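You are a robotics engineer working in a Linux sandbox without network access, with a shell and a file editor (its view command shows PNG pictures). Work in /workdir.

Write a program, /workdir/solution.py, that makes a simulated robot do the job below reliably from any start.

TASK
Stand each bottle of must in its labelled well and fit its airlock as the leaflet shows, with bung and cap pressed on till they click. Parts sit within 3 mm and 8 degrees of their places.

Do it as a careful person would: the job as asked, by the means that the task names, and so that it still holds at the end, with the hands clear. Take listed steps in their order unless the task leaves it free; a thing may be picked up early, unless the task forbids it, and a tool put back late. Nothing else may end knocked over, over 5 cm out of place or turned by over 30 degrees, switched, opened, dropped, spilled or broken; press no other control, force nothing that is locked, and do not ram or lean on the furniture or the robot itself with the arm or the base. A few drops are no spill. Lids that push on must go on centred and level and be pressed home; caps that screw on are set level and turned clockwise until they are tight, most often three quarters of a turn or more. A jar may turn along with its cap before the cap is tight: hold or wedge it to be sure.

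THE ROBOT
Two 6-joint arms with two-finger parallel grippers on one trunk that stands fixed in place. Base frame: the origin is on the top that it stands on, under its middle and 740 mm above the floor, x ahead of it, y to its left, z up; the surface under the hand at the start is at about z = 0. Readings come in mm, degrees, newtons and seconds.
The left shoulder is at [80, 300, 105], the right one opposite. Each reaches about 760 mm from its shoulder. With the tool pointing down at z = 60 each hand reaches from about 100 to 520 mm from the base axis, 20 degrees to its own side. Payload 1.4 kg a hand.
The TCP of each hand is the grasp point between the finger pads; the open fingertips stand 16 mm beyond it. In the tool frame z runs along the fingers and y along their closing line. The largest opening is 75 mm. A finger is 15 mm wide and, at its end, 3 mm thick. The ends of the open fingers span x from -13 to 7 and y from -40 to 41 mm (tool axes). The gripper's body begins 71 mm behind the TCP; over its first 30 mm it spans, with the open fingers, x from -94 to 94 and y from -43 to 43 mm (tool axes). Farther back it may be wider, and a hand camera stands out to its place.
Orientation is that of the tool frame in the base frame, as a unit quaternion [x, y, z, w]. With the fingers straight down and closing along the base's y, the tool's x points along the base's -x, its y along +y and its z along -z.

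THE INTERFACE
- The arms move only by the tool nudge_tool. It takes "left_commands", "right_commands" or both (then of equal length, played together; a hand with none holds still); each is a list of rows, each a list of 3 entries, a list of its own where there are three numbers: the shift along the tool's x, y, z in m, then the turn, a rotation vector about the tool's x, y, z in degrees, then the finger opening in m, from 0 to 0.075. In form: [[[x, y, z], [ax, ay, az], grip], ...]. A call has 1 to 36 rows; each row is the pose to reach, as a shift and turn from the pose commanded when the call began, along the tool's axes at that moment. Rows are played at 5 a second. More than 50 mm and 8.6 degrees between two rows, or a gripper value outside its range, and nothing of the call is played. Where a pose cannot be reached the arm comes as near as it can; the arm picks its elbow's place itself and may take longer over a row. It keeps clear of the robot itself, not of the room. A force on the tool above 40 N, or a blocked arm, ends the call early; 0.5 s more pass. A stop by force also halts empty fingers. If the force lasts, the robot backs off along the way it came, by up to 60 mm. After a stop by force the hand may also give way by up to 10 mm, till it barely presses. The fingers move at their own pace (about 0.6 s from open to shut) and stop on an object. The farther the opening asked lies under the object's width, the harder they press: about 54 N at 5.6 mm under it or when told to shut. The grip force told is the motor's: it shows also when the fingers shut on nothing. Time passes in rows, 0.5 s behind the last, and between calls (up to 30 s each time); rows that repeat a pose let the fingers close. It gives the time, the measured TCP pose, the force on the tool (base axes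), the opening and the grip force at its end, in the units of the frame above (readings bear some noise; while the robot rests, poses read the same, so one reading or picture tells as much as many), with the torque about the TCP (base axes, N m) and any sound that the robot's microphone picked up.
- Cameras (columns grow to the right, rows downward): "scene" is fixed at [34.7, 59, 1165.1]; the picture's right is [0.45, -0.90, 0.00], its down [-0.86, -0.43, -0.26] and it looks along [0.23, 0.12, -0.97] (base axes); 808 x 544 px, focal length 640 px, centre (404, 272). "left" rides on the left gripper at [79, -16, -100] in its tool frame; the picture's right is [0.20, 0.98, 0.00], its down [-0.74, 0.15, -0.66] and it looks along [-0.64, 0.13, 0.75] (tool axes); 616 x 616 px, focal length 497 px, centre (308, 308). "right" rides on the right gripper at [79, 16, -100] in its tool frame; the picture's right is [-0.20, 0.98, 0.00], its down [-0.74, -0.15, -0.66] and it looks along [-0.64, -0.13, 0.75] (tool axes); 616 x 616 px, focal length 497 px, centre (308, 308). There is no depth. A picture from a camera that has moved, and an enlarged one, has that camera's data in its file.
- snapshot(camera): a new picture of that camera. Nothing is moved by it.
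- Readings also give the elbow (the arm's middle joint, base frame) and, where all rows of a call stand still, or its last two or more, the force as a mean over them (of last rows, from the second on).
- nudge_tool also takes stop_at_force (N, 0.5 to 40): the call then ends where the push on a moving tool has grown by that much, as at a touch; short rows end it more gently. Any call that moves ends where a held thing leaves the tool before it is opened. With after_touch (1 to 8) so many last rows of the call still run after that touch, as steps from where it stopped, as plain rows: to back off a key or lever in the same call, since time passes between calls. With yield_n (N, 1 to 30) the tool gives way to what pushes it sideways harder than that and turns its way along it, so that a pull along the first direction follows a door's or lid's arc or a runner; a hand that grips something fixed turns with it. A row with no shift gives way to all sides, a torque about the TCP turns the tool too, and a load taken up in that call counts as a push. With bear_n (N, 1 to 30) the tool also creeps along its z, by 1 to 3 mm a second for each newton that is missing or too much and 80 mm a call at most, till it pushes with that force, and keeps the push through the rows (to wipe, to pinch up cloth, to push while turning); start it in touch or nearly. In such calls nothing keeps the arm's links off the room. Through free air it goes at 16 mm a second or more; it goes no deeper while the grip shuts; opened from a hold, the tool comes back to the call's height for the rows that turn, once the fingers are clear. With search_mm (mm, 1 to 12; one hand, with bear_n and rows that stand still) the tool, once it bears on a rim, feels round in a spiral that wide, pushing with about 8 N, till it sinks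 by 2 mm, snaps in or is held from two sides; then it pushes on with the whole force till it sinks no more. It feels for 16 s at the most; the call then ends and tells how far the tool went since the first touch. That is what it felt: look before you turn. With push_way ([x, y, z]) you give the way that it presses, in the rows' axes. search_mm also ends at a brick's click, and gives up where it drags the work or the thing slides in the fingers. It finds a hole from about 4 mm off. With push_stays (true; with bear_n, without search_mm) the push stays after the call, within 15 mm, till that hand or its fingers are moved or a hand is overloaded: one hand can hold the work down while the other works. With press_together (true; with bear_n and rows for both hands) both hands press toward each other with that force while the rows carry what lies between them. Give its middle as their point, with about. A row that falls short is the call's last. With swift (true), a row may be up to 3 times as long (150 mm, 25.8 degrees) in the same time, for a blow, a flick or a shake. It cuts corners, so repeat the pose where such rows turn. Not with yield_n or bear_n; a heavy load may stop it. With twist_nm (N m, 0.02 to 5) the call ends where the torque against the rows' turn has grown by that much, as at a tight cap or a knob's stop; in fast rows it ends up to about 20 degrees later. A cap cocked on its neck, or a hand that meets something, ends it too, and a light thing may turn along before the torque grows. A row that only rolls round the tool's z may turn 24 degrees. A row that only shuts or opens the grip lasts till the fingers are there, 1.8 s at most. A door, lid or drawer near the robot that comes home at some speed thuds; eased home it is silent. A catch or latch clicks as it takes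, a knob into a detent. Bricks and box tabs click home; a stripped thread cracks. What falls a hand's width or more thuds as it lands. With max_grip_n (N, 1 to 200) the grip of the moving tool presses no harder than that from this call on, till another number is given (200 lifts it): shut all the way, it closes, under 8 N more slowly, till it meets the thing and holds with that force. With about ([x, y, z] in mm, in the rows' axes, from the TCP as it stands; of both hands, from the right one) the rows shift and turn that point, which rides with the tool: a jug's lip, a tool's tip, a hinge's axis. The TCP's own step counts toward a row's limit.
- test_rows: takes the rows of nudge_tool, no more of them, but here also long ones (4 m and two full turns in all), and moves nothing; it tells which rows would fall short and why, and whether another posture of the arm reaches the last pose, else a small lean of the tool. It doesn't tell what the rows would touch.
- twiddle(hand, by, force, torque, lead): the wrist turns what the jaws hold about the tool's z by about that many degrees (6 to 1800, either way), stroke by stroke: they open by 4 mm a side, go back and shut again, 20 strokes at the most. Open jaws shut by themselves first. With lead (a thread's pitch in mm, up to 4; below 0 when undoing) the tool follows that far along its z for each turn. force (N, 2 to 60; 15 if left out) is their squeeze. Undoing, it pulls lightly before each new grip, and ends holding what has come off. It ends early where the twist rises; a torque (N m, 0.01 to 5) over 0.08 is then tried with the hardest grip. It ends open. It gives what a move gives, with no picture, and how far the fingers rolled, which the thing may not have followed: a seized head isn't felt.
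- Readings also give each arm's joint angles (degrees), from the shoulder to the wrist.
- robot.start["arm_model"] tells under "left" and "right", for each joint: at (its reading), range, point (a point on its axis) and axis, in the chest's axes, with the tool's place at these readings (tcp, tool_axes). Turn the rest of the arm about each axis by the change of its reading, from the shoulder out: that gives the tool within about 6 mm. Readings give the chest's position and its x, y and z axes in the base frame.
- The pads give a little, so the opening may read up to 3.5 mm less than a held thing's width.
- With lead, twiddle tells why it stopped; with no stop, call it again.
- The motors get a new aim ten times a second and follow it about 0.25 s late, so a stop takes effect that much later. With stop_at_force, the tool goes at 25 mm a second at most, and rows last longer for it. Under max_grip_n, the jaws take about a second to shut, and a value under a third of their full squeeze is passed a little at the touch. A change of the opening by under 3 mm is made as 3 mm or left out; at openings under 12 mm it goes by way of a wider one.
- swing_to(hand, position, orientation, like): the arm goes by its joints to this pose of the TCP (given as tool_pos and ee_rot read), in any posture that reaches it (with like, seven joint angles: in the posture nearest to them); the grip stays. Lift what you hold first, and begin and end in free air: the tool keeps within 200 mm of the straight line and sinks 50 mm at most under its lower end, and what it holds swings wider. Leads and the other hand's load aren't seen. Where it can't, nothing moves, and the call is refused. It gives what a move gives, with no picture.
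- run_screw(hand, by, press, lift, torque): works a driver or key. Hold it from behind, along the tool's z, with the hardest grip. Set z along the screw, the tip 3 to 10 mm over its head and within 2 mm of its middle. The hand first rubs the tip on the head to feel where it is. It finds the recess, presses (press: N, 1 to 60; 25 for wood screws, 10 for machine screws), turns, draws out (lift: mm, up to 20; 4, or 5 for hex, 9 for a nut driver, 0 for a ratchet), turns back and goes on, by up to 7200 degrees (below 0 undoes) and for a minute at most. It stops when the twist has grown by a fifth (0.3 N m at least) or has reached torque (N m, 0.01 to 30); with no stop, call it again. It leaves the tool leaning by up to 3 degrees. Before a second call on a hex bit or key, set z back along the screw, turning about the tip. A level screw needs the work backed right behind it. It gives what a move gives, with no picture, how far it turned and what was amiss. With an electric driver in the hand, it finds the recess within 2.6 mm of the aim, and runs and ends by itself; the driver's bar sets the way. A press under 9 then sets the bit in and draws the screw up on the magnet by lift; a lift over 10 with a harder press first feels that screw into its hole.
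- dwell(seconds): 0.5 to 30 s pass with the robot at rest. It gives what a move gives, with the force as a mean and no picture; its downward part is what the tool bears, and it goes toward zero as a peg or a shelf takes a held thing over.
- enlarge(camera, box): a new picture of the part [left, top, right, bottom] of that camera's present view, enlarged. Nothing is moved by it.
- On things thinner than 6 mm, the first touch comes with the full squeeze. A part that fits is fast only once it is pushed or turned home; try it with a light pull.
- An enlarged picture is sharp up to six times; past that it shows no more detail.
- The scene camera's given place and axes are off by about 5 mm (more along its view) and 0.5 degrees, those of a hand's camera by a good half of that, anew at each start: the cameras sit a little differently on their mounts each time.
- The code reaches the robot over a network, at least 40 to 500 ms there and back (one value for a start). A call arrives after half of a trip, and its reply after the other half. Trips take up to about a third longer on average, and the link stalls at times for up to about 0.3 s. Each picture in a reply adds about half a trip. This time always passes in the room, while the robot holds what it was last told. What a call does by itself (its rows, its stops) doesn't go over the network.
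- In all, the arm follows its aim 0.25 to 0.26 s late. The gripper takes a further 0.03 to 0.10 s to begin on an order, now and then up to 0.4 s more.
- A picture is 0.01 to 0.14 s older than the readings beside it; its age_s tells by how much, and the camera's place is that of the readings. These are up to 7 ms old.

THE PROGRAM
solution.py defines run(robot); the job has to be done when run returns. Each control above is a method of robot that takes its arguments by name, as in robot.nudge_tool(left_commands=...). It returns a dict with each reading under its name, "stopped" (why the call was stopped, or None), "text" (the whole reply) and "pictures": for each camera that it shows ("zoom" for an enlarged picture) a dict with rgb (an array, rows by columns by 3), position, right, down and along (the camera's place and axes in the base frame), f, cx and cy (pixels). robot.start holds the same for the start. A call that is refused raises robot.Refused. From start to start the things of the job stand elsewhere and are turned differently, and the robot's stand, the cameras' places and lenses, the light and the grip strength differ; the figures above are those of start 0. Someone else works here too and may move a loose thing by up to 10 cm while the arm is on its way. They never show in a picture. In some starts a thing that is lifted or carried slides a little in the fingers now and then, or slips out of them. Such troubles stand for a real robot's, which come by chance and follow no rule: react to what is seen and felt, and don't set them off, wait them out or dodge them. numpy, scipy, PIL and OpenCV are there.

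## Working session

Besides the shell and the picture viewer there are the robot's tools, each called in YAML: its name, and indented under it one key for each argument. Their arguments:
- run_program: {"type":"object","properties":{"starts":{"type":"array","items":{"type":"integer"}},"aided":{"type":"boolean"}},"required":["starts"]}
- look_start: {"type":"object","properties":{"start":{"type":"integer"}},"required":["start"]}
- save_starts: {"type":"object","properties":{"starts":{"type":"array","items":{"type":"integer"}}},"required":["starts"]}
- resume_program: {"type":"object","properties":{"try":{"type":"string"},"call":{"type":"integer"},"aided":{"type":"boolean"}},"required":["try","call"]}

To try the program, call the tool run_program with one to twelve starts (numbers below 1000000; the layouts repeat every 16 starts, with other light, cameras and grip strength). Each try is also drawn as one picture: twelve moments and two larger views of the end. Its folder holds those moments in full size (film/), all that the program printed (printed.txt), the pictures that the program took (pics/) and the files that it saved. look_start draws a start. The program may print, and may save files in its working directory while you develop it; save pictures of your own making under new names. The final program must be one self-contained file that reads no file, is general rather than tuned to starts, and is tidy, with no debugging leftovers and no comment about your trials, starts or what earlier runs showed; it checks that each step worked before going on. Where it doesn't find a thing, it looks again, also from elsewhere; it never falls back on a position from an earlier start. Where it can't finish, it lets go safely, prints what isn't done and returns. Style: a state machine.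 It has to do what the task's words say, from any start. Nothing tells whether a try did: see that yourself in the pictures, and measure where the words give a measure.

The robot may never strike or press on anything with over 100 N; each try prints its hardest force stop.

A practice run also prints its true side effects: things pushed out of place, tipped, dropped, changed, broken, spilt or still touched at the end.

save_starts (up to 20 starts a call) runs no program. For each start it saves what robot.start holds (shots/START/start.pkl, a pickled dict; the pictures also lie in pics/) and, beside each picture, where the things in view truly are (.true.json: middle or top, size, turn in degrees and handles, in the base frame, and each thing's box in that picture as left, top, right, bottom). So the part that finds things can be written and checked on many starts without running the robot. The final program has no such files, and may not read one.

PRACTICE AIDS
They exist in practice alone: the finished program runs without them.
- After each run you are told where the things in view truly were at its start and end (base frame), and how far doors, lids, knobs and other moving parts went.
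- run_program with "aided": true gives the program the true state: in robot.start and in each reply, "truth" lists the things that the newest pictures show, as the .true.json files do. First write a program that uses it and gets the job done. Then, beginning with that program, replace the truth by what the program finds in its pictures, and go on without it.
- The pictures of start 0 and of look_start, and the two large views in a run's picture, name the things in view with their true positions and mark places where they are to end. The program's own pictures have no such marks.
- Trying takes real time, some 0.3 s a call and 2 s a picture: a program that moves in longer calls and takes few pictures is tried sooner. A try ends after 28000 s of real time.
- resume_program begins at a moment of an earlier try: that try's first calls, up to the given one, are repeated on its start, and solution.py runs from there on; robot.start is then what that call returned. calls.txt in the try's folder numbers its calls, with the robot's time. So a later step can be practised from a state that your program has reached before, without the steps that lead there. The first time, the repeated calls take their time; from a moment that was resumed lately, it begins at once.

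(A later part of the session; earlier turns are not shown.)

```bash
cd /workdir; sed -n 58,85p src/50_vision.py; cat src/60_cameras.py src/70_plan.py
```

```text
            yield
        finally:
            self.hidden = hidden

    def covers(self, points):
        """Which of the points are in the picture, and near enough to tell small things apart."""
        return self.inside(self.project(points)) & (norm(points - self.eye.pos) < (640 if self.close else np.inf))

    def blur(self, point):
        """How well (mm) this view tells where on the table a thing at this point stands."""
        return np.hypot(2.5, 2.0 / self.scale(point)) / max(unit(self.eye.pos - point)[2], 0.2)

    def lookup(self, image, pixels):
        spots = np.clip(pixels + 0.5, 0, self.size - 1).astype(int)
        return image[spots[..., 1], spots[..., 0]]

    def shows(self, pixels):
        return self.inside(pixels) & (self.lookup(self.hidden, pixels) == 0)

    def hide(self, hulls, margin=1.0):
        """Masks the convex hulls of these clouds of points, widened by margin (mm)."""
        for cloud in hulls:
            cloud = cloud[self.eye.local(cloud)[:, 2] > 15]
            if len(cloud) > 2:
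                hull = cv2.convexHull(np.clip(self.project(cloud), -9999, 9999).round().astype(np.int32))
                cv2.fillConvexPoly(self.hidden, hull, 1)
                width = int(2 * margin * self.scale(cloud.mean(0)))
                cv2.polylines(self.hidden, [hull], True, 1, min(max(width, 1), 200))
def mosaic(link, camera, whole, low, high, scale, boxes):
    """The part of a whole picture between the pixels low and high, magnified by scale and overlaid with enlarged
    pictures of the boxes. These are sharper and better exposed; they are brought to one brightness."""
    focal, centre = scale * whole["f"], scale * (np.array([whole["cx"], whole["cy"]]) - low)
    size = (scale * (np.array(high) - low)).astype(int).tolist()

    def laid_out(picture):
        share = focal / picture["f"]
        shift = centre - 0.5 - share * np.array(optics(picture)[1])
        return cv2.warpAffine(picture["rgb"].astype(np.float32), np.column_stack([share * np.eye(2), shift]), size,
                              borderValue=[np.nan] * 3)

    rgb = np.nan_to_num(laid_out(whole), nan=100.0)
    for box in boxes:
        part = laid_out(link.picture(camera, box))
        covered = np.isfinite(part).all(2)
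        rgb[covered] = part[covered] * np.median((rgb[covered][::50] + 1) / (part[covered][::50] + 1))
    return {**whole, "rgb": rgb, "f": focal, "cx": centre[0], "cy": centre[1]}


class Fingers:
    """The edges of both open fingers as the hand's camera sees them, in tool axes."""

    OUTER = np.array([[8.2, 1.7, 14.0], [8.8, 6.6, -15.2], [10.2, 21.2, -52.0]])
    INNER = np.array([[6.3, 0.0, 15.0], [-4.0, 0.0, 15.0], [-16.3, -0.2, 0.5], [-44.0, 1.5, -32.0]])
    radius, pivot = 50.0, 0.0

    def __init__(self, opening):
        self.opening = opening

    def both(self, points):
        return [(points + [0, self.opening / 2, 0]) * [1, sign, 1] for sign in (1, -1)]

    def outline(self, eye, step):
        """Tangents run so that the picture's normals point from the fingers into the open."""
        points, tangents = [], []
        for line, sense in ((self.OUTER[:2], 1), (self.INNER, -1)):
            for corners, sign in zip(self.both(line), (sense, -sense)):
                for a, b in zip(corners, corners[1:]):
                    points.append(a + np.linspace(0.08, 0.85, 10)[:, None] * (b - a))
                    tangents.append(np.tile(sign * unit(b - a), (10, 1)))
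        return np.vstack(points), np.vstack(tangents)

    def hulls(self):
        tip = np.vstack([self.OUTER[:2], self.INNER[:3], [[-29, 0, -15], [-29, 6.6, -15], [8.8, 0, -15]]])
        root = np.vstack([tip[[1, 5, 6, 7]], lattice((-70, 11), (0, 27), (-62, -72))])
        return self.both(tip) + self.both(root) + [lattice((-90, 8), (-75, 75), (-58, -90))]


class HandCamera:
    """A hand's camera. Its views are placed by the arm's readings, so what it measures relative to
    the tool is exact even where those are off. error: the arm's zero."""

    LIKELY_ERROR = np.array([0.6, 0.6, 0.6, 3.0, 2.5, 3.0])
    LIKELY_BEND = np.array([0.3, 0.3, 0.3, 0.5, 0.4, 0.4])

    def __init__(self, arm):
        picture = arm.link.picture(arm.hand)
        self.arm, self.error = arm, arm.zero
        self.mount, self.support = arm.read_pose.inverse() @ camera_pose(picture), 0.6
        self.optics = optics(picture)

    def corrected(self, view, error, bend=0.0):
        return correction(self.arm.hand, view.joints, error, bend) @ view.told

    def lens(self, tool):
        return Lens(tool @ self.mount, *self.optics)

    def frame(self, points):
        """The square part of the picture that holds these points."""
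        lens = self.lens(self.arm.pose)
        pixels = np.clip(lens.project(points), 0, lens.size)
        side = int(np.clip(np.ptp(pixels, axis=0).max(), lens.size[0] / 6 + 1, lens.size[0]))
        corner = np.clip((pixels.max(0) + pixels.min(0) - side) / 2, 0, lens.size - side).astype(int)
        return [*corner, *(corner + side)] if side < 0.9 * lens.size[0] else None

    def view(self, picture):
        view = View(picture, self, self.arm.read_pose @ self.mount, self.arm.read_joints)
        view.hide([self.arm.pose.apply(cloud) for cloud in Fingers(self.arm.opening).hulls()], 0.7)
        return view

    def look(self, points=None):
        """A view of these points, or the whole view."""
        return self.view(self.arm.link.picture(self.arm.hand, None if points is None else self.frame(points)))

    def survey(self):
        """The whole view, with the part beyond the fingers taken apart so that they do not set its exposure."""
        link, size = self.arm.link, np.array(self.optics[2])
        side = int(0.52 * size[0])
        boxes = [0, 0, side, side], [size[0] - side, 0, size[0], side]
        return self.view(mosaic(link, self.arm.hand, link.picture(self.arm.hand), (0, 0), size * [1, 0.8], 1.4, boxes))

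    def calibrate(self):
        """Finds how the camera sits on its mount from the outline of the open fingers; the best fit counts."""
        view = View(self.arm.link.picture(self.arm.hand), told=self.mount)
        fingers = Fingers(self.arm.opening)
        points, _, normals = traced(view, fingers, Pose(np.zeros(3)), 1.0)
        local = lattice(np.arange(-8, 8.1, 0.8), np.arange(-8, 8.1, 0.8), np.arange(-18, 18.1, 2))
        shifts = local @ self.mount.rot.T
        pixels = view.project(points + shifts[:, None])
        light = cv2.GaussianBlur(np.log(view.rgb.mean(2) + 20), (0, 0), 2.0)
        contrast = abs(view.lookup(light, pixels + 3 * normals) - view.lookup(light, pixels - 3 * normals))
        guess = Pose(shifts[(np.minimum(contrast, 0.5).mean(1) - 0.0004 * norm(local * [1, 1, 0.5]) ** 2).argmax()])
        result = fit(view, fingers, guess, [3, 3, 3, 0.1, 0.1, 0.1], (1.5, 1.0, 0.7, 0.5))
        if result.support > self.support:
            self.mount, self.support = result.pose.inverse() @ self.mount, result.support


class SceneCamera:
    """The fixed camera. error: how far (mm, degrees) it sits off its told pose, in its own axes."""

    LIKELY_ERROR = np.array([2.5, 2.5, 6.0, 0.27, 0.27, 0.27])

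    def __init__(self, link):
        self.link, self.error = link, np.zeros(6)

    def corrected(self, view, error, bend=0.0):
        return view.told @ Pose(error[:3], turn(error[3:]))

    def survey(self):
        """A view of the table with about a pixel for each mm."""
        whole = self.link.picture("scene")
        lens = Lens(camera_pose(whole), *optics(whole))
        pixels = np.clip(lens.project(lattice((0, 780), (-800, 900), (0, 200))), 0, lens.size)
        low, high = pixels.min(0), pixels.max(0)
        zoom = np.clip(1.0 / lens.scale([300, 0, 0]), 1.84, 5.0)
        tile = lens.size / zoom
        counts = np.ceil((high - low) / (0.96 * tile)).astype(int)
        corners = np.clip(list(itertools.product(*map(np.linspace, low, np.maximum(high - tile, low), counts))),
                          0, lens.size - tile)
        return View(mosaic(self.link, "scene", whole, low, high, 1.08 * zoom, np.hstack([corners, corners + tile])), self)


class Sightings:
    """The things found in some views, as points and upright axes in the axes of their cameras."""

    def __init__(self, views):
        rows = []
        for index, view in enumerate(views):
            for thing in view.found:
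                shape, big = thing.shape, thing.shape in (BOTTLE, HOLDER)
                spots = [[x, 0, shape.top] for x in WELLS[::2]] if shape is HOLDER else [[0, 0, shape.pivot]]
                for spot in spots if thing.quality > 0.35 and thing.name in (*PIECES, "holder") else ():
                    point, lying = thing.pose.apply(spot), (view.eye @ thing.pose).axis[2] < 0.7
                    pixel = norm(point) / view.focal
                    rows.append((index, thing.name, point, thing.pose.axis, shape.radius if lying else spot[2],
                                 np.hypot(2.5 if view.close else 1.0, 0.7 * pixel),
                                 norm(point) * (0.5 * pixel / shape.radius if view.close else 0.2), big and view.close))
        self.count = len(rows)
        (self.view, self.name, self.point, self.axis,
         self.height, self.across, self.along, self.upright) = map(np.array, zip(*rows) if rows else [[]] * 8)

    def placed(self, eyes):
        """The points, the lines of sight to them and the axes, in the base frame."""
        pos, rot = np.array([eye.pos for eye in eyes])[self.view], np.array([eye.rot for eye in eyes])[self.view]
        rays, axes = ((rot @ vectors[..., None])[..., 0] for vectors in (self.point, self.axis))
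        return pos + rays, unit(rays), axes

    def misfit(self, eyes, slack):
        """A function of the eyes that tells how far the things are from standing upright on the table, and at
        one place in all views. Sightings are paired as they lie now, give or take slack (mm)."""
        points, rays, _ = self.placed(eyes)
        spreads = (np.hypot(self.across, slack)[:, None, None] ** 2 * np.eye(3)
                   + self.along[:, None, None] ** 2 * rays[:, :, None] * rays[:, None])
        first, second = np.nonzero((self.name[:, None] == self.name) & (self.view[:, None] < self.view))
        scales = np.linalg.inv(np.linalg.cholesky(spreads[first] + spreads[second]))
        apart = norm((scales @ (points[first] - points[second])[..., None])[..., 0])
        rivals = ((first[:, None] == first) & (self.view[second][:, None] == self.view[second])
                  | (second[:, None] == second) & (self.view[first][:, None] == self.view[first]))
        paired = (apart < 4) & ~(rivals & (apart < apart[:, None])).any(1)
        first, second, scales = first[paired], second[paired], scales[paired]

        def misses(eyes):
            points, _, axes = self.placed(eyes)
            return np.concatenate([(scales @ (points[first] - points[second])[..., None]).ravel(),
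                                   (points[:, 2] - self.height) / np.sqrt(spreads[:, 2, 2]),
                                   np.degrees(axes[self.upright, :2]).ravel() / np.hypot(0.7, slack / 8)])
        return misses


def adjust(cameras, views):
    """Finds the errors of the cameras' poses from the things found in their views. Each view of a hand
    lies a little off besides, as its arm bends."""
    sightings, close = Sightings(views), [view for view in views if view.close]
    likely = np.array([camera.LIKELY_ERROR for camera in cameras] + [HandCamera.LIKELY_BEND] * len(close))

    def eyes(shares):
        errors = dict(zip(cameras + close, shares.reshape(likely.shape) * likely))
        return [view.camera.corrected(view, errors[view.camera], errors.get(view)) for view in views]

    def softened(misses):
        return np.sign(misses) * 2 * np.sqrt(np.log1p(np.square(misses / 2)))

    shares = np.zeros(likely.size)
    for slack in (30.0, 15.0, 7.0, 3.0, 0.0) if sightings.count else ():
        misses = sightings.misfit(eyes(shares), slack)
        shares = least_squares(lambda shares: np.append(softened(misses(eyes(shares))), shares), shares, max_nfev=6).x
    for camera, error in zip(cameras, shares.reshape(likely.shape) * likely):
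        camera.error[:] = error
    for view, eye in zip(views, eyes(shares)):
        view.eye = eye


# ---------------------------------------------------------------------------------------------
# Finding room for the arms
# ---------------------------------------------------------------------------------------------

REST = np.array([0.0, -30.0, 85.0, -10.0, 84.0, 6.0])
MAST = beads([0, 0, 20, 55], [-60, 0, 700, 40], 14)
TRANSIT_GAP = 28.0
TALLEST, FRONT = 155.0, 550.0


def base_balls(hand):
    return beads([*arm_root(hand)[:2], 25, 42], [*arm_root(hand), 48], 3)


def arm_balls(hand, q, every=1):
    """The balls of an arm and its open hand; every thins the hand's out."""
    return np.column_stack(body_balls(hand, q, hand_balls(hand, WIDE_OPEN)[::every]))


def balls_of(shape, pose):
    """A row of balls that covers a turned shape."""
    if shape is BOTTLE:
        balls = np.vstack([beads([0, 0, 22, 36], [0, 0, 80, 34], 3), [[0, 0, 128, 20]]])
    else:
        end = min(shape.top / 2, 0.8 * shape.radius)
        balls = beads([0, 0, end, 1.1 * shape.radius], [0, 0, shape.top - end, 1.1 * shape.radius], 3)
    return np.hstack([pose.apply(balls[:, :3]), balls[:, 3:]])


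class Room:
    """The obstacles for one arm: things, the table, the walls, the mast and the other arm."""

    def __init__(self, arm, things, other_balls, sides, wary):
        """wary: things may stand where the map has none, so the hand stays high and short of the leaflet."""
        self.arm, self.hand, self.sides, self.wary = arm, arm.hand, sides, wary
        self.balls = np.vstack([MAST, base_balls(OTHER[arm.hand]), other_balls + [0, 0, 0, 4]])
        self.blocks = [thing for thing in things if isinstance(thing.shape, Block)]
        posts = [[0.0, 0.0, 50.0, 40.0]]
        for thing in things:
            if thing.shape is RACK:
                posts += [[*thing.pose.apply([x, 0, 0])[:2], 13, 30] for x in (-70, 0, 70)]
            elif thing in self.blocks:
                continue
            elif thing.lying:
                posts += [[x, y, r, z + r] for x, y, z, r in balls_of(thing.shape, thing.pose)]
            elif thing.shape is BOTTLE:
                posts += [[*thing.middle[:2], r, thing.pose.pos[2] + top] for r, top in ((30, 102), (17, 142))]
            else:
                posts.append([*thing.middle[:2], thing.shape.radius, thing.pose.pos[2] + thing.shape.top])
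        self.posts = np.array(posts, float)

    def distances(self, centres):
        """From each point to the nearest obstacle other than the table."""
        x, y, z = (centres[..., k, None].astype(np.float32) for k in range(3))
        px, py, radius, top = self.posts.T.astype(np.float32)
        out, up = np.hypot(x - px, y - py) - radius, z - top
        nearest = np.where(np.minimum(out, up) > 0, np.hypot(out, up), np.maximum(out, up)).min(-1)
        bx, by, bz, radius = self.balls.T.astype(np.float32)
        nearest = np.minimum(nearest, (np.sqrt((x - bx) ** 2 + (y - by) ** 2 + (z - bz) ** 2) - radius).min(-1))
        for thing in self.blocks:
            local = thing.pose.local(centres)
            over = abs(local) - thing.shape.size * [0.5, 0.5, 1.0]
            distance = norm(np.maximum(over, 0)) + np.minimum(over.max(-1), 0)
            if thing.shape is EASEL:
                foot, top = easel_face([0], (0, 1))
                distance = np.maximum(distance, (local - foot) @ np.cross([1, 0, 0], unit(top - foot)))
            nearest = np.minimum(nearest, distance)
        return np.minimum(nearest, np.minimum(self.sides[1] - centres[..., 1], centres[..., 1] - self.sides[0]))

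    def gap(self, q, tool_balls, low=False):
        """The least gap round an arm for joint angles (..., 6); low lets fingers and load near the table."""
        centres, radii = body_balls(self.hand, q, tool_balls)
        count, upper = len(tool_balls), slice(len(tool_balls), len(tool_balls) + 5)
        floor = centres[..., 2] - radii + 4
        if low:
            floor[..., :FINGER_BALLS] += 22 * (tool_balls[:FINGER_BALLS, 2] > -25)
        if self.wary:
            floor[..., :count] = np.minimum(floor - TALLEST, FRONT - centres[..., 0] - radii)[..., :count]
        gaps = np.minimum(self.distances(centres) - radii, floor).min(-1)
        base = base_balls(self.hand)
        own = np.concatenate([np.broadcast_to(base[:, :3], centres.shape[:-2] + (3, 3)), centres[..., upper, :]], -2)
        apart = norm(centres[..., :count, None, :] - own[..., None, :, :]) - radii[:count, None]
        return np.minimum(gaps, (apart - np.concatenate([base[:, 3], radii[upper]])).min((-1, -2)))

    def open_to(self, eyes, points):
        """Whether the points (..., 3) are in plain sight of the eyes (..., 3)."""
        return np.all([self.distances(points + share * (eyes - points)) > 0 for share in np.linspace(0.06, 0.9, 9)], 0)


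def between(start, goal, step=3.0):
    return np.linspace(start, goal, int(abs(goal - start).max() / step) + 2)


def route(room, start, goal, tool_balls, upright=None):
    """Joint corners from start to goal through free air (a lazily checked road map), or None.
    upright: a direction in tool axes that has to keep pointing up."""
    hand, random = room.hand, np.random.default_rng(0)
    ends = [forward(hand, q) for q in (start, goal)]
    end_gaps = [room.gap(q, tool_balls) for q in (start, goal)]
    least_offset = min(room.arm.wrist_room(np.array([start, goal])).min() - 3, 40.0)

    def free(q):
        pos, rot = links(hand, q)[3]
        wanted = np.min([np.minimum(gap - 3 + 0.2 * norm(pos - end.pos), TRANSIT_GAP)
                         for end, gap in zip(ends, end_gaps)], 0)
        fine = (room.gap(q, tool_balls) > wanted) & (room.arm.wrist_room(q) > least_offset)
        return fine if upright is None else fine & ((rot @ upright)[:, 2] > np.cos(np.radians(14)))

    count = 500
    bearing, far = random.uniform(-110, 110, count), random.uniform(170, 520, count)
    spots = arm_root(hand) + (level(bearing) * far).T + UP * random.uniform(60, 330, (count, 1))
    if upright is None:
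        turns = tool_rot(bearing + random.normal(0, 15, count), random.uniform(25, 90, count))
    else:
        turns = tool_rot(bearing + random.normal(0, 20, count), np.degrees(np.arctan2(-upright[0], -upright[2])))
    nodes = [inverse(hand, spots, turns)]
    for end in ends:
        inward = unit((arm_root(hand) - end.pos) * [1, 1, 0])
        moves = lattice((-40, 0, 40, 90), [0], (30, 60, 100, 150, 200))
        nodes.insert(0, inverse(hand, end.pos + moves[:, :1] * inward + moves * UP, np.tile(end.rot, (len(moves), 1, 1))))
    nodes = np.vstack(nodes)
    nodes = nodes[room.arm.usable(nodes)]
    nodes = np.vstack([start, goal, nodes[free(nodes)][:160]])
    lengths = norm((nodes[:, None] - nodes) * [1.5, 1.2, 1, 0.6, 0.5, 0.3]) + 8
    checked = set()
    for _ in range(600):
        total, previous = dijkstra(lengths, indices=1, return_predecessors=True)
        if np.isinf(total[0]):
            return None
        path = [0]
        while path[-1] != 1:
            path.append(previous[path[-1]])
        for a, b in zip(path, path[1:]):
            if (a, b) not in checked and not free(between(nodes[a], nodes[b])).all():
                lengths[a, b] = lengths[b, a] = 0.0
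                break
            checked.add((a, b))
        else:
            return nodes[path]
    return None


def timed(corners, speed):
    """Rows along the corners that ease in and out at each; speed is in degrees a row."""
    rows = []
    for start, goal in zip(corners, corners[1:]):
        count = int(1.3 * (abs(goal - start) * [1.2, 1.2, 1.2, 0.8, 0.7, 0.7]).max() / speed) + 2
        share = np.arange(1, count + 1) / count
        rows += list(start + (share - 0.6 * np.sin(2 * np.pi * share) / (2 * np.pi))[:, None] * (goal - start))
    return np.array(rows)


def viewpoints(room, camera, points, rises, facing=None, weights=None):
    """Joint angles from which a hand's camera sees most of the points, best first, each with its rating.
    rises: the range of the camera's elevation; facing: the normal of the face on which the points lie;
    weights: what each point counts, where they lie too far apart for one view."""
    random, count = np.random.default_rng(1), 12000
    bearing = random.uniform(-180, 180, count) if facing is None else heading(facing) + random.uniform(-75, 75, count)
    rot = tool_rot(bearing + 180, 90 - random.uniform(*rises, count)) @ about(2, random.uniform(-180, 180, count))
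    away, far = -rot[:, :, 2], random.uniform(260, 450, count)
    rot = rot @ about(1, random.uniform(12, 28, count))
    shares = np.full(len(points), 1 / len(points)) if weights is None else weights / weights.sum()
    eyes = far[:, None] * away + (points.mean(0) if weights is None else random.choice(points, count, p=shares))
    tcp = eyes - rot @ camera.mount.pos
    q = inverse(room.hand, tcp, rot)
    fine = np.flatnonzero(room.arm.usable(q, 6.0) & (tcp[:, 2] > room.wary * (TALLEST + 45)))[:500]
    fine = fine[room.gap(q[fine], hand_balls(room.hand, WIDE_OPEN)) > 35]
    q, eyes, rot = q[fine], eyes[fine], rot[fine]
    lens = camera.lens(Pose(np.zeros(3)))
    pixels = lens.project((points - eyes[:, None]) @ rot + camera.mount.pos)
    seen = lens.inside(pixels, 30) & (pixels[..., 1] < lens.project(FINGERTIP)[1] - 20) & (norm(points - eyes[:, None]) < 560)
    seen[seen] = room.open_to(np.broadcast_to(eyes[:, None], seen.shape + (3,))[seen],
                              np.broadcast_to(points, seen.shape + (3,))[seen])
    squareness = 1.0 if facing is None else np.clip(away[fine] @ facing / 0.55, 0, 1)
    ratings = seen @ shares * squareness * (1 - far[fine] / 3000 - (abs(q[:, 5]) + abs(q[:, 4] - 90)) / 1500)
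    return [(ratings[k], q[k]) for k in np.argsort(-ratings)]
```

```bash
cd /workdir; cat src/75_grasp.py src/77_world.py src/78_choose.py
```

```text
# ---------------------------------------------------------------------------------------------
# The pieces, and the ways in which a hand can meet them
# ---------------------------------------------------------------------------------------------

@dataclass(frozen=True, eq=False)
class Piece:
    """How a piece is held and how it sits on what is below it."""
    shape: object
    pad: tuple              # the point of the pads (tool x, z) that holds it
    height: float           # the place on its axis that lies there
    width: float
    squeeze: float          # N
    seat: float             # its foot's height over the bottle's foot
    entry: float            # how far over its seat it first meets the piece below
    clear: float            # how far over its seat it passes everything below
    shown: object           # what shows of it when it is seated
    below: object           # what shows of the piece below
    weight: float = 0.1     # N
    clicks: bool = False
    play: bool = False      # it sits with play, so the hand has to centre it

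    @property
    def opening(self):
        return self.width + 18.0

    def grip(self, tilt):
        """Its pose in tool axes when its axis and the fingers make this angle."""
        rot = tool_rot(0.0, tilt).T
        return Pose(np.array([self.pad[0], 0.0, self.pad[1]]) - self.height * rot[:, 2], rot)


STEPS = ("bottle", "bung", "cup", "bell", "cap")
PIECES = {
    **dict.fromkeys(FLAVOURS, Piece(BOTTLE, (-3, 3), 137, 33, 60, 0, 28, 28, Portion(BOTTLE, 40), HOLDER,
                                    weight=4.5, play=True)),
    "bung": Piece(BUNG, (0, 12), 25.5, 32, 25, 126, 16, 16, Portion(BUNG), BOTTLE, clicks=True),
    "cup": Piece(CUP, (-2, 6), 43, 34, 25, 134, 20, 20, Portion(CUP, 20), BUNG),
    "bell": Piece(BELL, (0, 12), 29.5, 19, 20, 168.3, 30, 30, Portion(BELL, 20), Portion(CUP, 20), play=True),
    "cap": Piece(CAP, (-1, 9), 16.5, 41, 25, 182, 8, 20, Portion(CAP), Portion(CUP, 20, 10), clicks=True),
}
TILTS = np.arange(-56, 141, 7)
SPINS = np.arange(-180.0, 180.0, 7.5)
STAND_OFF, RETREAT, LEEWAY = 80.0, 38.0, 20.0

# The tool's ways from a stance: (up, back along the fingers, gap needed there).
PICK_MOVES = ((0, 0, 2), (0, 30, 4), (45, 0, 4), (0, STAND_OFF, 12))


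def fit_moves(piece):
    return (0, 0, 3), (0, RETREAT, 4), (piece.clear + 5, 0, 4), (piece.clear + LEEWAY, 0, 10)


def backed(tool, distance):
    return tool.shifted(-distance * tool.axis)


@dataclass
class Stance:
    """The tool's pose when a hand holds a piece at some place, and how awkward that is."""
    hand: str
    tilt: float
    tool: Pose
    cost: float


def stances(room, piece, part, moves, tilts=TILTS, spins=SPINS):
    """The best stance for each tilt at which the hand can meet a piece, by (hand, tilt)."""
    hand, moves = room.hand, np.array(moves, float)
    grips = [piece.grip(tilt).inverse() for tilt in tilts]
    spun = part.rot @ about(2, spins)
    pos = np.vstack([part.pos + spun @ grip.pos for grip in grips])
    rot = np.vstack([spun @ grip.rot for grip in grips])
    shifts = moves[:, 0, None, None] * UP - moves[:, 1, None, None] * rot[..., 2]
    q = inverse(hand, pos + shifts, np.broadcast_to(rot, shifts.shape + (3,)))
    fine = room.arm.usable(q, 1.5).all(0) & (abs(rot[:, 2, 1]) < 0.15) & (rot[:, 2, 2] < 0.2)
    if not fine.any():
        return {}
    q, pos, rot, tilt = q[:, fine], pos[fine], rot[fine], np.repeat(tilts, len(spins))[fine]
    spare = (room.gap(q, hand_balls(hand, piece.opening), low=True) - moves[:, 2:]).min(0)
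    eyes = (pos + shifts[[0, -1]][:, fine]) + rot @ hand_balls(hand, 0)[-1, :3]
    heights = np.linspace(max(piece.height - 45, 4), piece.shape.top, 3)
    hidden = 1 - room.open_to(eyes[..., None, :], part.along(heights[:, None])).mean((0, 2))
    cost = ((np.maximum(16 - spare, 0) / 5) ** 2 + (np.maximum(16 - room.arm.slack(q).min(0), 0) / 6) ** 2 + 8 * hidden
            + (np.maximum(90 - room.arm.wrist_room(q).min(0), 0) / 25) ** 2 + ((q[0, :, 4] - 90) / 35) ** 2
            + (q[0, :, 5] / 70) ** 2 + (rot[:, 2, 1] / 0.1) ** 2)
    found = {}
    for k in np.argsort(-cost):
        if spare[k] > 0:
            found[hand, tilt[k]] = Stance(hand, tilt[k], Pose(pos[k], rot[k]), cost[k])
    return found


# ---------------------------------------------------------------------------------------------
# The map of the table
# ---------------------------------------------------------------------------------------------

TABLE = lattice(range(30, 720, 3), range(-780, 880, 3), [0])
CELLS = spaced(TABLE, 30) + 20 * UP


def within_reach(hand):
    """For each cell, how well this hand could work there, from 0 to 1."""
    reach = norm(CELLS - arm_root(hand))
    return (CELLS[:, 0] > 50) * (reach > 140) * np.clip((720 - reach) / 200, 0, 1)


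def near(places, distance):
    """Which cells lie within this distance of any of the places."""
    return (norm((CELLS[:, None] - np.reshape(places, (-1, 3)))[..., :2]) < distance).any(1)


def cells_shown(view):
    return view.covers(CELLS) & view.shows(view.project(CELLS[:, None] + arc(20, 0, count=6))).all(1)


def parking_places(arm, eye):
    """Joint angles that hold an arm high over its own side, and the cells that each hides from eye."""
    q = np.array(list(itertools.product(range(-50, 51, 25), range(-60, 1, 15), range(35, 136, 25),
                                        range(-70, 51, 30), REST[4:5], REST[5:])), float)
    centres, radii = body_balls(arm.hand, q, hand_balls(arm.hand, WIDE_OPEN)[::3])
    x, y, z = centres[..., 0], centres[..., 1] * SIDE[arm.hand], centres[..., 2]
    fine = ((x - radii > -300) & (x + radii < 480) & (y - radii > 90) & (y + radii < 415)).all(1)
    fine &= ((z - radii)[:, :16] > 290).all(1) & arm.usable(q, 6.0) & (q[:, 1:4].sum(1) > 15)
    offsets = centres[fine] - eye
    along = offsets @ unit(CELLS - eye).T
    return q[fine], (norm(offsets)[..., None] ** 2 - along ** 2 < (radii[:, None] + 15) ** 2).any(1)


def hulls_of(things):
    return [cloud for thing in things for cloud in thing.hulls()]


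def grounded(view, thing):
    """A thing found in a view, set square on the table where its line of sight meets it."""
    pose = view.eye @ thing.pose
    pivot = pose.along(thing.shape.pivot)
    if pose.axis[2] < 0.7:
        rest = Pose(np.zeros(3), about(2, heading(pose.axis))) @ LYING[thing.name].rest
    else:
        rest = Pose(np.zeros(3), about(2, heading(pose.rot[:, 0])))
    ray, resting = pivot - view.eye.pos, rest.along(thing.shape.pivot)
    shift = pivot + (resting[2] - pivot[2]) / min(ray[2], -0.2 * norm(ray)) * ray - resting
    return Thing(thing.name, rest.shifted(shift * [1, 1, 0]), thing.quality, view.blur(pivot), not view.close)


def same(thing, other):
    gate = 6 + 1.5 * np.hypot(thing.blur, other.blur)
    return thing.lying == other.lying and norm(thing.middle - other.middle) < gate


def combined(new, old):
    """One thing from two sightings of it; the sharper one tells its place."""
    sharper = new if new.blur <= old.blur else old
    return replace(sharper, quality=max(new.quality, old.quality), overhead=new.overhead or old.overhead)


class World:
    """What stands where: the holder with what is built in its wells, and everything else.
    interest: for each cell, how likely it is to hide something."""

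    def __init__(self):
        self.holder = None
        self.others = []
        self.wells = {}
        self.built = dict.fromkeys(FLAVOURS, 0)
        self.misses = []
        self.interest = np.maximum(*map(within_reach, SIDE))

    def name(self, flavour, step):
        return STEPS[step] if step else flavour

    def seat(self, flavour, step):
        height = WELL_FLOOR + PIECES[self.name(flavour, step)].seat
        return Pose(self.holder.pose.apply([self.wells[flavour], 0, height]))

    def support(self, flavour, step):
        """The thing on which the piece of this step sits."""
        step -= 1 + (STEPS[step] == "cap")
        return self.holder if step < 0 else Thing(self.name(flavour, step), self.seat(flavour, step))

    def standing_on(self, flavour, step):
        """What already stands on that thing."""
        return self.stack(flavour)[3:] if step else self.stacks()

    def stack(self, flavour):
        return [Thing(self.name(flavour, step), self.seat(flavour, step)) for step in range(self.built[flavour])]

    def stacks(self, without=None):
        return [thing for flavour in FLAVOURS if flavour != without for thing in self.stack(flavour)]

    def things(self, without=None):
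        """Everything but one loose thing, or but the stack of one flavour."""
        return [thing for thing in [self.holder, *self.others, *self.stacks(without)] if thing not in (None, without)]

    def loose(self, *names):
        return [thing for thing in self.others if thing.name in names]

    def likeliest(self, name):
        return sorted(self.loose(name), key=self.trust, reverse=True)[:self.expected(name)]

    def expected(self, name):
        """How many things of this name should lie about."""
        return KINDS[name].count - sum(thing.name == name for thing in self.stacks())

    def missing(self):
        """The names of the things that are not all known for sure."""
        names = [name for name in PIECES if sum(self.trust(thing) > 0.3 for thing in self.loose(name)) < self.expected(name)]
        return names if self.holder is not None and self.holder.quality > 0.55 else names + ["holder"]

    def sides(self):
        """The range of y that is known to be free of walls."""
        places = [0.0] + [thing.pose.pos[1] for thing in self.loose(*PIECES) if thing.quality > 0.4]
        return min(-430.0, min(places) - 130), max(430.0, max(places) + 130)

    def trust(self, thing):
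        """Things that a hand has looked for in vain count less."""
        return thing.quality * 0.6 ** sum(name == thing.name and norm(place - thing.middle) < 20
                                          for name, place in self.misses)

    def lose(self, thing):
        """Strikes out a thing that a hand has not found in its place."""
        self.others.remove(thing)
        self.misses.append((thing.name, thing.middle))
        self.interest[near(thing.middle, 130)] = 3.0

    def hide_fixed(self, view):
        """Masks the leaflet, which shows pictures of the pieces, and what has been built."""
        view.hide([easel.pose.apply(easel_face((-210, 210), (0, 1))) for easel in self.loose("leaflet")], 6)
        view.hide(hulls_of(self.stacks()), 8)

    def spot(self, view):
        """Notes with a view the things that it shows, in its camera's axes."""
        places, found = TABLE[view.covers(TABLE + 20 * UP)], []
        with view.masking():
            if not view.close and not self.wells:
                found += detect(view, [KINDS["leaflet"]], lattice(range(540, 800, 12), range(-504, 620, 12), [0]))[:1]
                view.hide([easel.pose.apply(easel_face((-210, 210), (0, 1))) for easel in found], 6)
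            self.hide_fixed(view)
            holders = detect(view, [KINDS["holder"]], places, 0.25)[:1]
            with view.masking():
                view.hide(hulls_of(holders + [self.holder] * bool(self.wells)))
                found += detect(view, [KINDS["rack"]], places, 0.2)
            bottles = detect(view, [KINDS[name] for name in FLAVOURS if self.expected(name)], places, 0.15)
            with view.masking():
                view.hide(hulls_of(bottles), 2)
                parts = detect(view, [kind for kind in PART_KINDS if self.expected(kind.name)], places, 0.25)
            for thing in holders + bottles + parts if view.close else ():
                thing.pose = locate(view, thing.shape, thing.pose, 6.0, 3.0).pose
        view.found = [replace(thing, pose=view.eye.inverse() @ thing.pose) for thing in found + holders + bottles + parts]
        view.maps.clear()

    def merge(self, view):
        """Keeps the likeliest of the things that a view shows and of those known before."""
        found = [grounded(view, thing) for thing in view.found]
        for thing in found:
            if thing.name == "holder":
                self.merge_holder(thing)
        with view.masking():
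            self.hide_fixed(view)
            for name in ("leaflet", "rack", *PIECES):
                things = [thing for thing in found if thing.name == name]
                for old in self.loose(name):
                    twin = next((thing for thing in things if same(thing, old)), None)
                    if twin is not None:
                        things.remove(twin)
                    elif name in PIECES and (view.close or old.overhead) and self.in_plain_sight(view, old):
                        old.quality *= 0.5
                    self.others[self.others.index(old)] = old if twin is None else combined(twin, old)
                ranked = sorted(self.loose(name) + things, key=self.trust, reverse=True)
                self.others = [thing for thing in self.others if thing.name != name]
                self.others += [thing for rank, thing in enumerate(ranked) if self.trust(thing)
                                > (0.15 if rank < self.expected(name) else 0.45 if name in PIECES else 1.0)]
            view.hide(hulls_of(self.loose(*FLAVOURS)))
            self.interest[cells_shown(view)] *= 0.1 if view.close else np.clip(view.blur(CELLS.mean(0)) / 25, 0.1, 0.7)

    def in_plain_sight(self, view, thing):
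        points = np.vstack(thing.hulls())
        nearer = [other for other in self.things(thing) if other.shape in (BOTTLE, HOLDER)
                  and norm(other.middle - view.eye.pos) < norm(thing.middle - view.eye.pos)]
        with view.masking():
            view.hide(hulls_of(nearer), 2)
            return (view.covers(points) & view.shows(view.project(points))).mean() > 0.95

    def merge_holder(self, new):
        """The holder is taken to be elsewhere only if it shows there well, or better than before."""
        old = self.holder or new
        if new.pose.rot[:, 0] @ old.pose.rot[:, 0] < 0:
            new.pose = new.pose @ Pose(np.zeros(3), about(2, 180.0))
        if same(new, old) and angle_between(new.pose.rot[:, 0], old.pose.rot[:, 0]) < 6:
            self.holder = combined(new, old)
        elif new.quality > min(old.quality, 0.55):
            self.holder = new

    def review(self, view):
        self.spot(view)
        self.merge(view)

    def read_wells(self, view):
        """Learns which must belongs in which well, if enough of the labels show."""
        with view.masking():
            view.hide(hulls_of(self.loose(*PIECES)), 4)
            result = locate(view, HOLDER, self.holder.pose, 14.0, 2.0)
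            wells = read_labels(view, result.pose) if result.support > 0.6 else {}
        if len(wells) >= (2 if view.close and self.holder.quality > 0.55 else 3):
            spare = iter(well for well in WELLS if well not in wells.values())
            self.wells = {flavour: wells[flavour] if flavour in wells else next(spare) for flavour in FLAVOURS}
            self.holder.quality = max(self.holder.quality, 0.7)


# ---------------------------------------------------------------------------------------------
# Choosing the next move
# ---------------------------------------------------------------------------------------------

RELAY_COST = 14.0


@dataclass
class Move:
    """A thing goes from one stance to another: onto the stack of a flavour, or to a spot on the table."""
    thing: Thing
    pick: Stance
    put: Stance
    goal: Pose
    flavour: str
    cost: float


class Planner:
    def __init__(self, world, hands):
        self.world, self.hands = world, hands
        self.tried = []

    def room(self, side, without=None, other=None, wary=False):
        """other: balls that stand for the other arm; by default it is taken as it is."""
        other = self.hands[OTHER[side]].body() if other is None else other
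        return Room(self.hands[side].arm, self.world.things(without), other, self.world.sides(), wary)

    def free_room(self, side, without=None, wary=False):
        """The room for an arm once the other is parked."""
        return self.room(side, without, arm_balls(OTHER[side], self.hands[OTHER[side]].parking, 3), wary)

    def lookouts(self, stance, flavour):
        """Joint angles from which the other hand can watch a bottle go into its well, best first."""
        side, seat = OTHER[stance.hand], self.world.seat(flavour, 0)
        tools = stance.tool, stance.tool.shifted(50 * UP), backed(stance.tool, RETREAT)
        room = self.room(side, other=np.vstack([arm_balls(stance.hand, inverse(stance.hand, tool.pos, tool.rot), 3)
                                                for tool in tools]))
        points = np.vstack([seat.apply(np.vstack([arc(38, 34, count=8), arc(25, 75, count=4), arc(25, 125, count=4)])),
                            self.world.holder.pose.apply(lattice((-140, -48, 48, 140), (-46, 46), [44]))])
        return viewpoints(room, self.hands[side].camera, points, (25, 55))

    def ways(self, piece, pose, without, moves, **options):
        """The stances of both hands at a place; those that have failed there cost more."""
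        found = {}
        for side in SIDE:
            found.update(stances(self.free_room(side, without), piece, pose, moves, **options))
        for failed in self.tried:
            for stance in found.values():
                distance, angle = failed.tool.apart(stance.tool)
                stance.cost += 5.0 * (failed.hand == stance.hand and distance < 25 and angle < 12)
        return found

    def seatings(self, flavour, step):
        piece = PIECES[self.world.name(flavour, step)]
        found = self.ways(piece, self.world.seat(flavour, step), flavour, fit_moves(piece),
                          tilts=TILTS[(TILTS > 10) & (TILTS < 96)])
        for stance in found.values():
            stance.cost += min(((stance.tilt - 32) / 12) ** 2, 25.0 if piece.clicks else 6.0)
        for side in SIDE if step == 0 else ():
            own = sorted((stance for stance in found.values() if stance.hand == side), key=lambda stance: stance.cost)
            rating = max([rating for rating, _ in self.lookouts(own[0], flavour)] if own else [], default=0.0)
            for stance in own:
                stance.cost += 50.0 * max(0.55 - rating, 0.0)
        return found

    def urgent_first(self, flavours, step):
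        """The stacks in the order of how much harder they get once the others have grown."""
        def cost(flavour):
            return min([stance.cost for stance in self.seatings(flavour, step).values()], default=99.0)

        built, losses = self.world.built, {}
        for flavour in flavours:
            now = cost(flavour)
            self.world.built = {**built, **{other: step + 1 for other in flavours if other != flavour}}
            losses[flavour] = cost(flavour) - now + 0.1 * now
            self.world.built = built
        return sorted(flavours, key=losses.get, reverse=True)

    def spots(self, thing):
        """Free places on the table, well apart, those that both arms reach easily first."""
        low, high = self.world.sides()
        places = lattice(range(130, 560, 20), np.arange(low + 130, high - 129, 20), [15])
        space = np.min([self.free_room(side, thing).distances(places) for side in SIDE], 0)
        reaches = np.array([norm(places - arm_root(side)) for side in SIDE])
        cost = (np.maximum(110 - space, 0) + 0.5 * np.maximum(reaches.max(0) - 440, 0)
                + np.maximum(260 - reaches.min(0), 0))
        cost[space < thing.shape.radius + 30] = np.inf
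        chosen = []
        while len(chosen) < 10 and np.isfinite(cost.min()):
            chosen.append(places[cost.argmin()] * [1, 1, 0])
            cost[norm(places - places[cost.argmin()]) < 75] = np.inf
        return chosen

    def relays(self, thing):
        """The poses in which a thing could be set down and taken anew, each with its stances."""
        piece, rests = PIECES[thing.name], [Pose(np.zeros(3))]
        if thing.shape is CUP:
            rests = [Pose(np.zeros(3), about(2, yaw)) @ LYING["cup"].rest for yaw in range(0, 360, 45)]
        poses = [rest.shifted(spot) for spot in self.spots(thing) for rest in rests]
        return [(pose, self.ways(piece, pose, thing, PICK_MOVES, spins=SPINS[::2])) for pose in poses]

    def best_move(self, thing, picks, flavour, seatings, step):
        """The direct move of a thing, or None."""
        goal = self.world.seat(flavour, step)
        moves = [Move(thing, picks[key], seatings[key], goal, flavour, picks[key].cost + seatings[key].cost)
                 for key in picks if key in seatings]
        return min(moves, key=lambda move: move.cost, default=None)

    def relayed_move(self, thing, picks, seatings):
        """The first move of the best way by one or more spots on the table, or None."""
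        relays = [(pose, ways) for pose, ways in self.relays(thing) if ways]
        remaining, moves = {key: stance.cost for key, stance in seatings.items()}, []
        for _ in range(3):
            onward = [min([ways[key].cost + remaining[key] for key in ways if key in remaining], default=np.inf)
                      for _, ways in relays]
            for (pose, ways), rest in zip(relays, onward):
                for key, put in ways.items():
                    cost = put.cost + RELAY_COST + rest
                    remaining[key] = min(remaining.get(key, np.inf), cost)
                    if key in picks and np.isfinite(cost):
                        moves.append(Move(thing, picks[key], put, pose, None, picks[key].cost + cost))
        return min(moves, key=lambda move: move.cost, default=None)

    def laying(self, thing, key):
        """A move to the table for a thing that a hand holds at some (hand, tilt), or None."""
        moves = [Move(thing, ways[key], ways[key], pose, None, ways[key].cost)
                 for pose, ways in self.relays(thing) if key in ways]
        return min(moves, key=lambda move: move.cost, default=None)

    def choose(self, flavours, step):
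        """The next move towards giving these stacks the piece of this step, or None."""
        for flavour in self.urgent_first(flavours, step):
            name, seatings = self.world.name(flavour, step), self.seatings(flavour, step)
            picks = {thing: self.ways(PIECES[name], thing.pose, thing, PICK_MOVES) for thing in self.world.likeliest(name)}
            moves = [self.best_move(thing, picks[thing], flavour, seatings, step) for thing in picks]
            if seatings and not any(move and move.cost < RELAY_COST for move in moves):
                moves += [self.relayed_move(thing, picks[thing], seatings) for thing in picks if picks[thing]]
            if any(moves):
                return min(filter(None, moves), key=lambda move: move.cost + 4 * (1 - self.world.trust(move.thing)))
        return None
```

```bash
cd /workdir; cat src/80_hand.py
```

```text
# ---------------------------------------------------------------------------------------------
# A hand that steers by its camera
# ---------------------------------------------------------------------------------------------

FULL_GRIP, HARDEST_PUSH = 60.0, 42.0


def surroundings(shape, pose, margin):
    """Points that frame a shape with some room round it."""
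    cloud = pose.apply(np.vstack(shape.hulls()))
    return np.vstack([cloud + margin * way for way in np.vstack([np.eye(3), -np.eye(3)])])


def carried_to(tool, held, goal):
    """The tool pose nearest in turn to tool that puts a held thing (in tool axes) on goal's axis and foot."""
    rot = aligning((tool @ held).axis, goal.axis) @ tool.rot
    return Pose(goal.pos - rot @ held.pos, rot)


def squared(pose):
    """The same turned solid, with its y as near the tool's y as can be."""
    x = unit(np.cross([0, 1, 0], pose.axis))
    return Pose(pose.pos, np.column_stack([x, np.cross(pose.axis, x), pose.axis]))


def sure(result, shape, what):
    """The pose of a fit, if enough of its outline lies on edges."""
    if result.support < (0.4 if shape.top == BOTTLE.top else 0.55):
        raise Setback(f"{what} is not to be seen where it should be")
    return result.pose


def sought(view, shape, pose, spread, lean):
    return locate(view, shape, pose, spread, 3.0) if spread > 10 else track(view, shape, pose, spread, lean)


class Site:
    """The thing below a seat, with its pose as the hand that works there finds it."""

    def __init__(self, hand, below, seat, standing):
        """below, seat and standing (the things that hide parts of below) are as on the map."""
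        self.hand, self.name, self.shape = hand, below.name, hand.piece.below
        self.pose, self.seat = below.pose, below.pose.local(seat.pos)
        self.cover = [below.pose.local(cloud) for thing in standing for cloud in thing.hulls()]
        self.eye = None

    def over(self, gap):
        return Pose(self.pose.apply(self.seat + gap * UP), self.pose.rot)

    def frame(self, pose, margin):
        if self.shape is HOLDER:
            return surroundings(HOLDER, pose, margin)
        return pose.apply(np.vstack([arc(22 + margin, self.shape.top + z) for z in (margin, -40)]))

    def find_below(self, view, pose, spread):
        view.hide([pose.apply(cloud) for cloud in self.cover], 3.0)
        return sure(sought(view, self.shape, pose, spread, 1.0), self.shape, f"the {self.name} below")

    def sight(self, name, shape, pose, spread):
        """Finds a piece near pose and the thing below in one picture; returns the piece's pose."""
        view = self.hand.camera.look(np.vstack([surroundings(shape, pose, 8), self.frame(self.pose, spread + 3)]))
        pose = sure(track(view, shape, pose, 3.5, 2.0), shape, f"the {name}")
        view.hide([pose.apply(cloud) for cloud in shape.hulls()], 0.7)
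        self.pose = self.find_below(view, self.pose, spread)
        self.eye = self.pose.local(view.eye.pos) - self.seat
        return pose

    def miss(self, pose, height):
        """How far a point on a piece's axis is from its place, and the line of sight to it."""
        return self.over(height).local(pose.along(height)), unit(self.eye - height * UP)

    def beside(self, pose):
        """How far off the middle a bottle rests; its known height makes up for the camera's poor sense of distance."""
        miss, ray = self.miss(pose, 40.0)
        return (miss - np.clip(miss[2], -3, 3) / ray[2] * ray) * [1, 1, 0]


class WatchedSite(Site):
    """A site that the load hides from its own hand, so that the other hand looks on."""

    def __init__(self, hand, below, seat, standing, watcher):
        super().__init__(hand, below, seat, standing)
        self.watcher, self.seen = watcher, below.pose

    def sight(self, name, shape, pose, spread):
        link = self.seen @ self.pose.inverse()
        seen = link @ pose
        view = self.watcher.camera.look(np.vstack([surroundings(shape, seen, spread), self.frame(self.seen, spread)]))
        balls = arm_balls(self.hand.side, self.hand.arm.joints)
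        view.hide_balls(np.column_stack([link.apply(balls[:, :3]), balls[:, 3]]), 0)
        seen = sure(sought(view, shape, seen, spread, 1.0), shape, f"the {name}")
        view.hide([seen.apply(cloud) for cloud in shape.hulls()], 1.5)
        for margin in (spread, 2.0)[spread < 10:]:
            with view.masking():
                self.seen = self.find_below(view, self.seen, margin)
        self.pose = self.seen.turned(aligning(seen.axis, pose.axis), seen.pos).shifted(pose.pos - seen.pos)
        self.eye = self.seen.local(view.eye.pos) - self.seat
        return pose


class Hand:
    """load: the thing in its fingers, in tool axes."""

    def __init__(self, link, side):
        self.side = side
        self.arm = Arm(link, side)
        self.camera = HandCamera(self.arm)
        self.parking = REST
        self.load = None

    @property
    def piece(self):
        return PIECES[self.load.name]

    def balls(self):
        balls = hand_balls(self.side, max(self.arm.opening, self.arm.grip))
        return balls if self.load is None else np.vstack([balls, balls_of(self.load.shape, self.load.pose)])

    def body(self, every=3):
        """Balls that cover the arm and its load; every thins the hand's out."""
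        balls = [arm_balls(self.side, self.arm.joints, every)]
        if self.load is not None:
            balls.append(balls_of(self.load.shape, self.arm.pose @ self.load.pose))
        return np.vstack(balls)

    def travel(self, room, goal):
        """Goes through free air to joint angles."""
        if np.isnan(goal).any():
            raise Setback(f"the {self.side} arm cannot reach there")
        if abs(goal - self.arm.joints).max() < 1.5:
            return
        full = self.load is not None and self.load.shape is BOTTLE
        corners = route(room, self.arm.joints, goal, self.balls(), self.load.pose.axis if full else None)
        if corners is None:
            raise NoWay(f"no free way for the {self.side} arm")
        self.arm.follow(timed(corners, 4.0 if full else 6.0))

    def reachable(self, tool, centre):
        """The tool's pose, pitched a little about centre if a joint would otherwise pass its limit."""
        options = [tool.turned(turn(angle * tool.rot[:, 1]), centre) for angle in (0, 1.5, -1.5, 3, -3, 5, -5, 7, -7)]
        return next((option for option in options if self.arm.slack(self.arm.solve(option)) > 0.5), tool)

    def steer(self, tool, point, step, free=True):
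        """Goes to a pose, with most care for one point (in tool axes)."""
        goal = tool.apply(point)
        tool = self.reachable(tool, goal)
        if norm(self.arm.pose.apply(point) - goal) > 4.0 or self.arm.pose.apart(tool)[1] > 2.0:
            self.arm.glide(tool, step, free)
        self.arm.trim(point, goal, free)

    def withdraw(self, distance):
        """Draws the fingers back along their length."""
        goal = backed(self.arm.pose, distance)
        self.arm.glide(self.reachable(goal, goal.pos))

    def rise(self, shift):
        goal = self.arm.pose.shifted(shift)
        self.arm.glide(self.reachable(goal, goal.pos))

    # -- Taking a thing

    def find(self, thing):
        """The pose of a thing of the map, as this hand finds it."""
        view = self.camera.look()
        result = locate(view, thing.shape, thing.pose, 14 + thing.blur, 8 if thing.lying else 3)
        pose = sure(result, thing.shape, f"the {thing.name}")
        if thing.shape is BOTTLE and flavour_of(view, pose) != thing.name:
            raise Setback(f"that bottle does not hold the {thing.name} must")
        return pose

    def straddle(self, name, shape, pose, tilt):
        """Brings the open fingers round a piece, of which shape shows; returns its pose."""
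        piece, start = PIECES[name], self.arm.pose
        grip = piece.grip(tilt)
        for distance, tolerance in ((30, 5.0), (0, 1.8)):
            for _ in range(4):
                goal = backed(carried_to(start, grip, pose), distance)
                pad = grip.along(piece.height)
                self.steer(goal, pad, 12.0)
                view = self.camera.look(surroundings(shape, pose, 10))
                pose = sure(track(view, shape, pose), shape, f"the {name}")
                miss = self.arm.pose.local(pose.along(piece.height)) - pad - distance * UP
                if norm(miss) < tolerance:
                    break
        return pose

    def shut(self, name, pose):
        """Shuts the fingers on the piece at pose."""
        piece = PIECES[name]
        self.arm.set_grip(0.0, max_grip_n=piece.squeeze)
        self.arm.hold(4)
        held = self.arm.pose.inverse() @ pose
        self.arm.lever = held.along(piece.height) * [1, 0, 1]
        self.load = Thing(name, squared(held.shifted(self.arm.lever - held.along(piece.height))))
        if not self.holds():
            raise Setback(f"the fingers have not got the {name}")

    def holds(self):
        return self.load is not None and 0.55 * self.piece.width < self.arm.opening < self.piece.width + 5

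    def lift(self):
        pose = self.arm.pose @ self.load.pose
        self.arm.carry(self.piece.weight)
        self.rise(45 * (pose.axis if pose.axis[2] > 0.98 else UP))
        self.see_load()

    def outline(self):
        """The shape of the load; the rubber bung gives in the grip."""
        if not self.holds():
            raise Setback(f"the {self.load.name} has left the fingers")
        share = min((self.arm.opening + 1) / self.piece.width, 1.0)
        return Squeezed(BUNG, share) if self.load.shape is BUNG else self.load.shape

    def see_load(self):
        """Measures how the load lies in the fingers."""
        shape, pose = self.outline(), self.arm.pose @ self.load.pose
        view = self.camera.look(surroundings(shape, pose, 8))
        pose = sure(track(view, shape, pose, 3.5, 2.0), shape, f"the {self.load.name} in the hand")
        self.load.pose = squared(self.arm.pose.inverse() @ pose)

    # -- Putting it in its place

    def measure(self, site, spread=4.0, inserted=False):
        """Where the load's foot is, from its seat."""
        shape = self.outline()
        shape = self.piece.shown if inserted and shape is self.load.shape else shape
        pose = site.sight(self.load.name, shape, self.arm.pose @ self.load.pose, spread)
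        self.load.pose = squared(self.arm.pose.inverse() @ pose)
        return site.over(0).local(pose.pos)

    def lower(self, goal):
        """Takes the load to where it may touch something."""
        self.arm.glide(self.reachable(carried_to(self.arm.pose, self.load.pose, goal), goal.pos), 6.0, free=False)

    def hover(self, site, gap, tolerance, tries=5, inserted=False):
        """Centres the load over its seat; returns how far it is still off."""
        for _ in range(tries):
            self.steer(carried_to(self.arm.pose, self.load.pose, site.over(gap)), self.load.pose.pos, 8.0, not inserted)
            miss = self.measure(site, inserted=inserted) - gap * UP
            if norm(miss[:2]) < tolerance and abs(miss[2]) < tolerance + 1.5:
                break
        return norm(miss[:2])

    def push(self, site, force):
        self.arm.bear(self.seated, force * site.pose.axis)

    def aim_at_seat(self, site):
        seat = site.over(0)
        self.seated = self.arm.solve(self.reachable(carried_to(self.arm.pose, self.load.pose, seat), seat.pos))

    def insert(self, site):
        """Lowers the load into its seat, as far as it goes without force."""
        piece = self.piece
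        self.hover(site, piece.clear + 8, 4.0)
        if self.hover(site, piece.entry + 3, 1.2 if piece.play else 0.8) > 2.5:
            raise Setback(f"the {self.load.name} will not stay over its seat")
        gap = 4.0 * piece.play
        self.aim_at_seat(site)
        self.lower(site.over(gap))
        if not piece.play:
            self.push(site, 8.0 if piece.clicks else 5.0)
        if self.measure(site, 6.0, inserted=True)[2] > gap + (5.0 if piece.play or piece.clicks else 2.5):
            raise Setback(f"the {self.load.name} has not gone in")

    def centre(self, site):
        """Centres a load that sits with play. A bottle is set down; a bell drops the last bit."""
        if self.load.shape is not BOTTLE:
            self.hover(site, 2.5, 0.7, 4, inserted=True)
            return
        aside = np.zeros(3)
        for _ in range(4):
            goal = site.over(0).shifted(site.pose.rot @ aside)
            self.steer(carried_to(self.arm.pose, self.load.pose, goal.shifted(4 * goal.axis)), self.load.pose.pos, 6.0, False)
            self.lower(goal.shifted(-4 * goal.axis))
            self.measure(site, inserted=True)
            beside = site.beside(self.arm.pose @ self.load.pose)
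            if norm(beside) < 1.0:
                break
            aside -= 0.85 * beside
        self.unburden()

    def unburden(self):
        """Lets the table or the seat take the load over."""
        self.arm.carry(0.0)
        self.arm.bear(self.arm.joints)

    def press(self, site, clicks):
        """Pushes ever harder until there is a click beyond the count of clicks, then eases off."""
        self.arm.set_grip(0.0, max_grip_n=FULL_GRIP)
        for force in np.arange(15.0, HARDEST_PUSH + 1, 3.0):
            if self.arm.link.clicks == clicks:
                self.arm.stroke(self.seated, site.pose.axis, force)
        self.push(site, 1.0)

    def set_down(self, goal):
        """Lowers the load on to the table at goal; returns the pose in which it has come to rest."""
        self.see_load()
        self.steer(carried_to(self.arm.pose, self.load.pose, goal.shifted(12 * UP)), self.load.pose.pos, 8.0)
        for depth in range(-2, 20, 4):
            self.lower(goal.shifted(-depth * UP))
            if (self.arm.pose @ self.load.pose).pos[2] - goal.pos[2] > 4.0 - depth:
                break
        self.unburden()
        return self.arm.pose @ self.load.pose

    def let_go(self):
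        opening = self.piece.opening if self.load else max(self.arm.grip, self.arm.opening)
        self.load = None
        self.arm.carry(0.0)
        self.arm.set_grip(opening, max_grip_n=200)
        self.arm.hold(2)

    def inspect(self, name, site):
        """The pose of a piece that should sit on a site, and whether it sits there well."""
        piece = PIECES[name]
        pose = site.sight(name, piece.shown, site.over(0), 5.0)
        miss, ray = site.miss(pose, piece.shown.above)
        slack = 2.5 * (piece.shape is BOTTLE)
        return pose, (norm(np.cross(miss, ray)) < 2.0 + slack and abs(miss @ ray) < 7.0 + slack
                      and angle_between(pose.axis, site.pose.axis) < 6.0)
```

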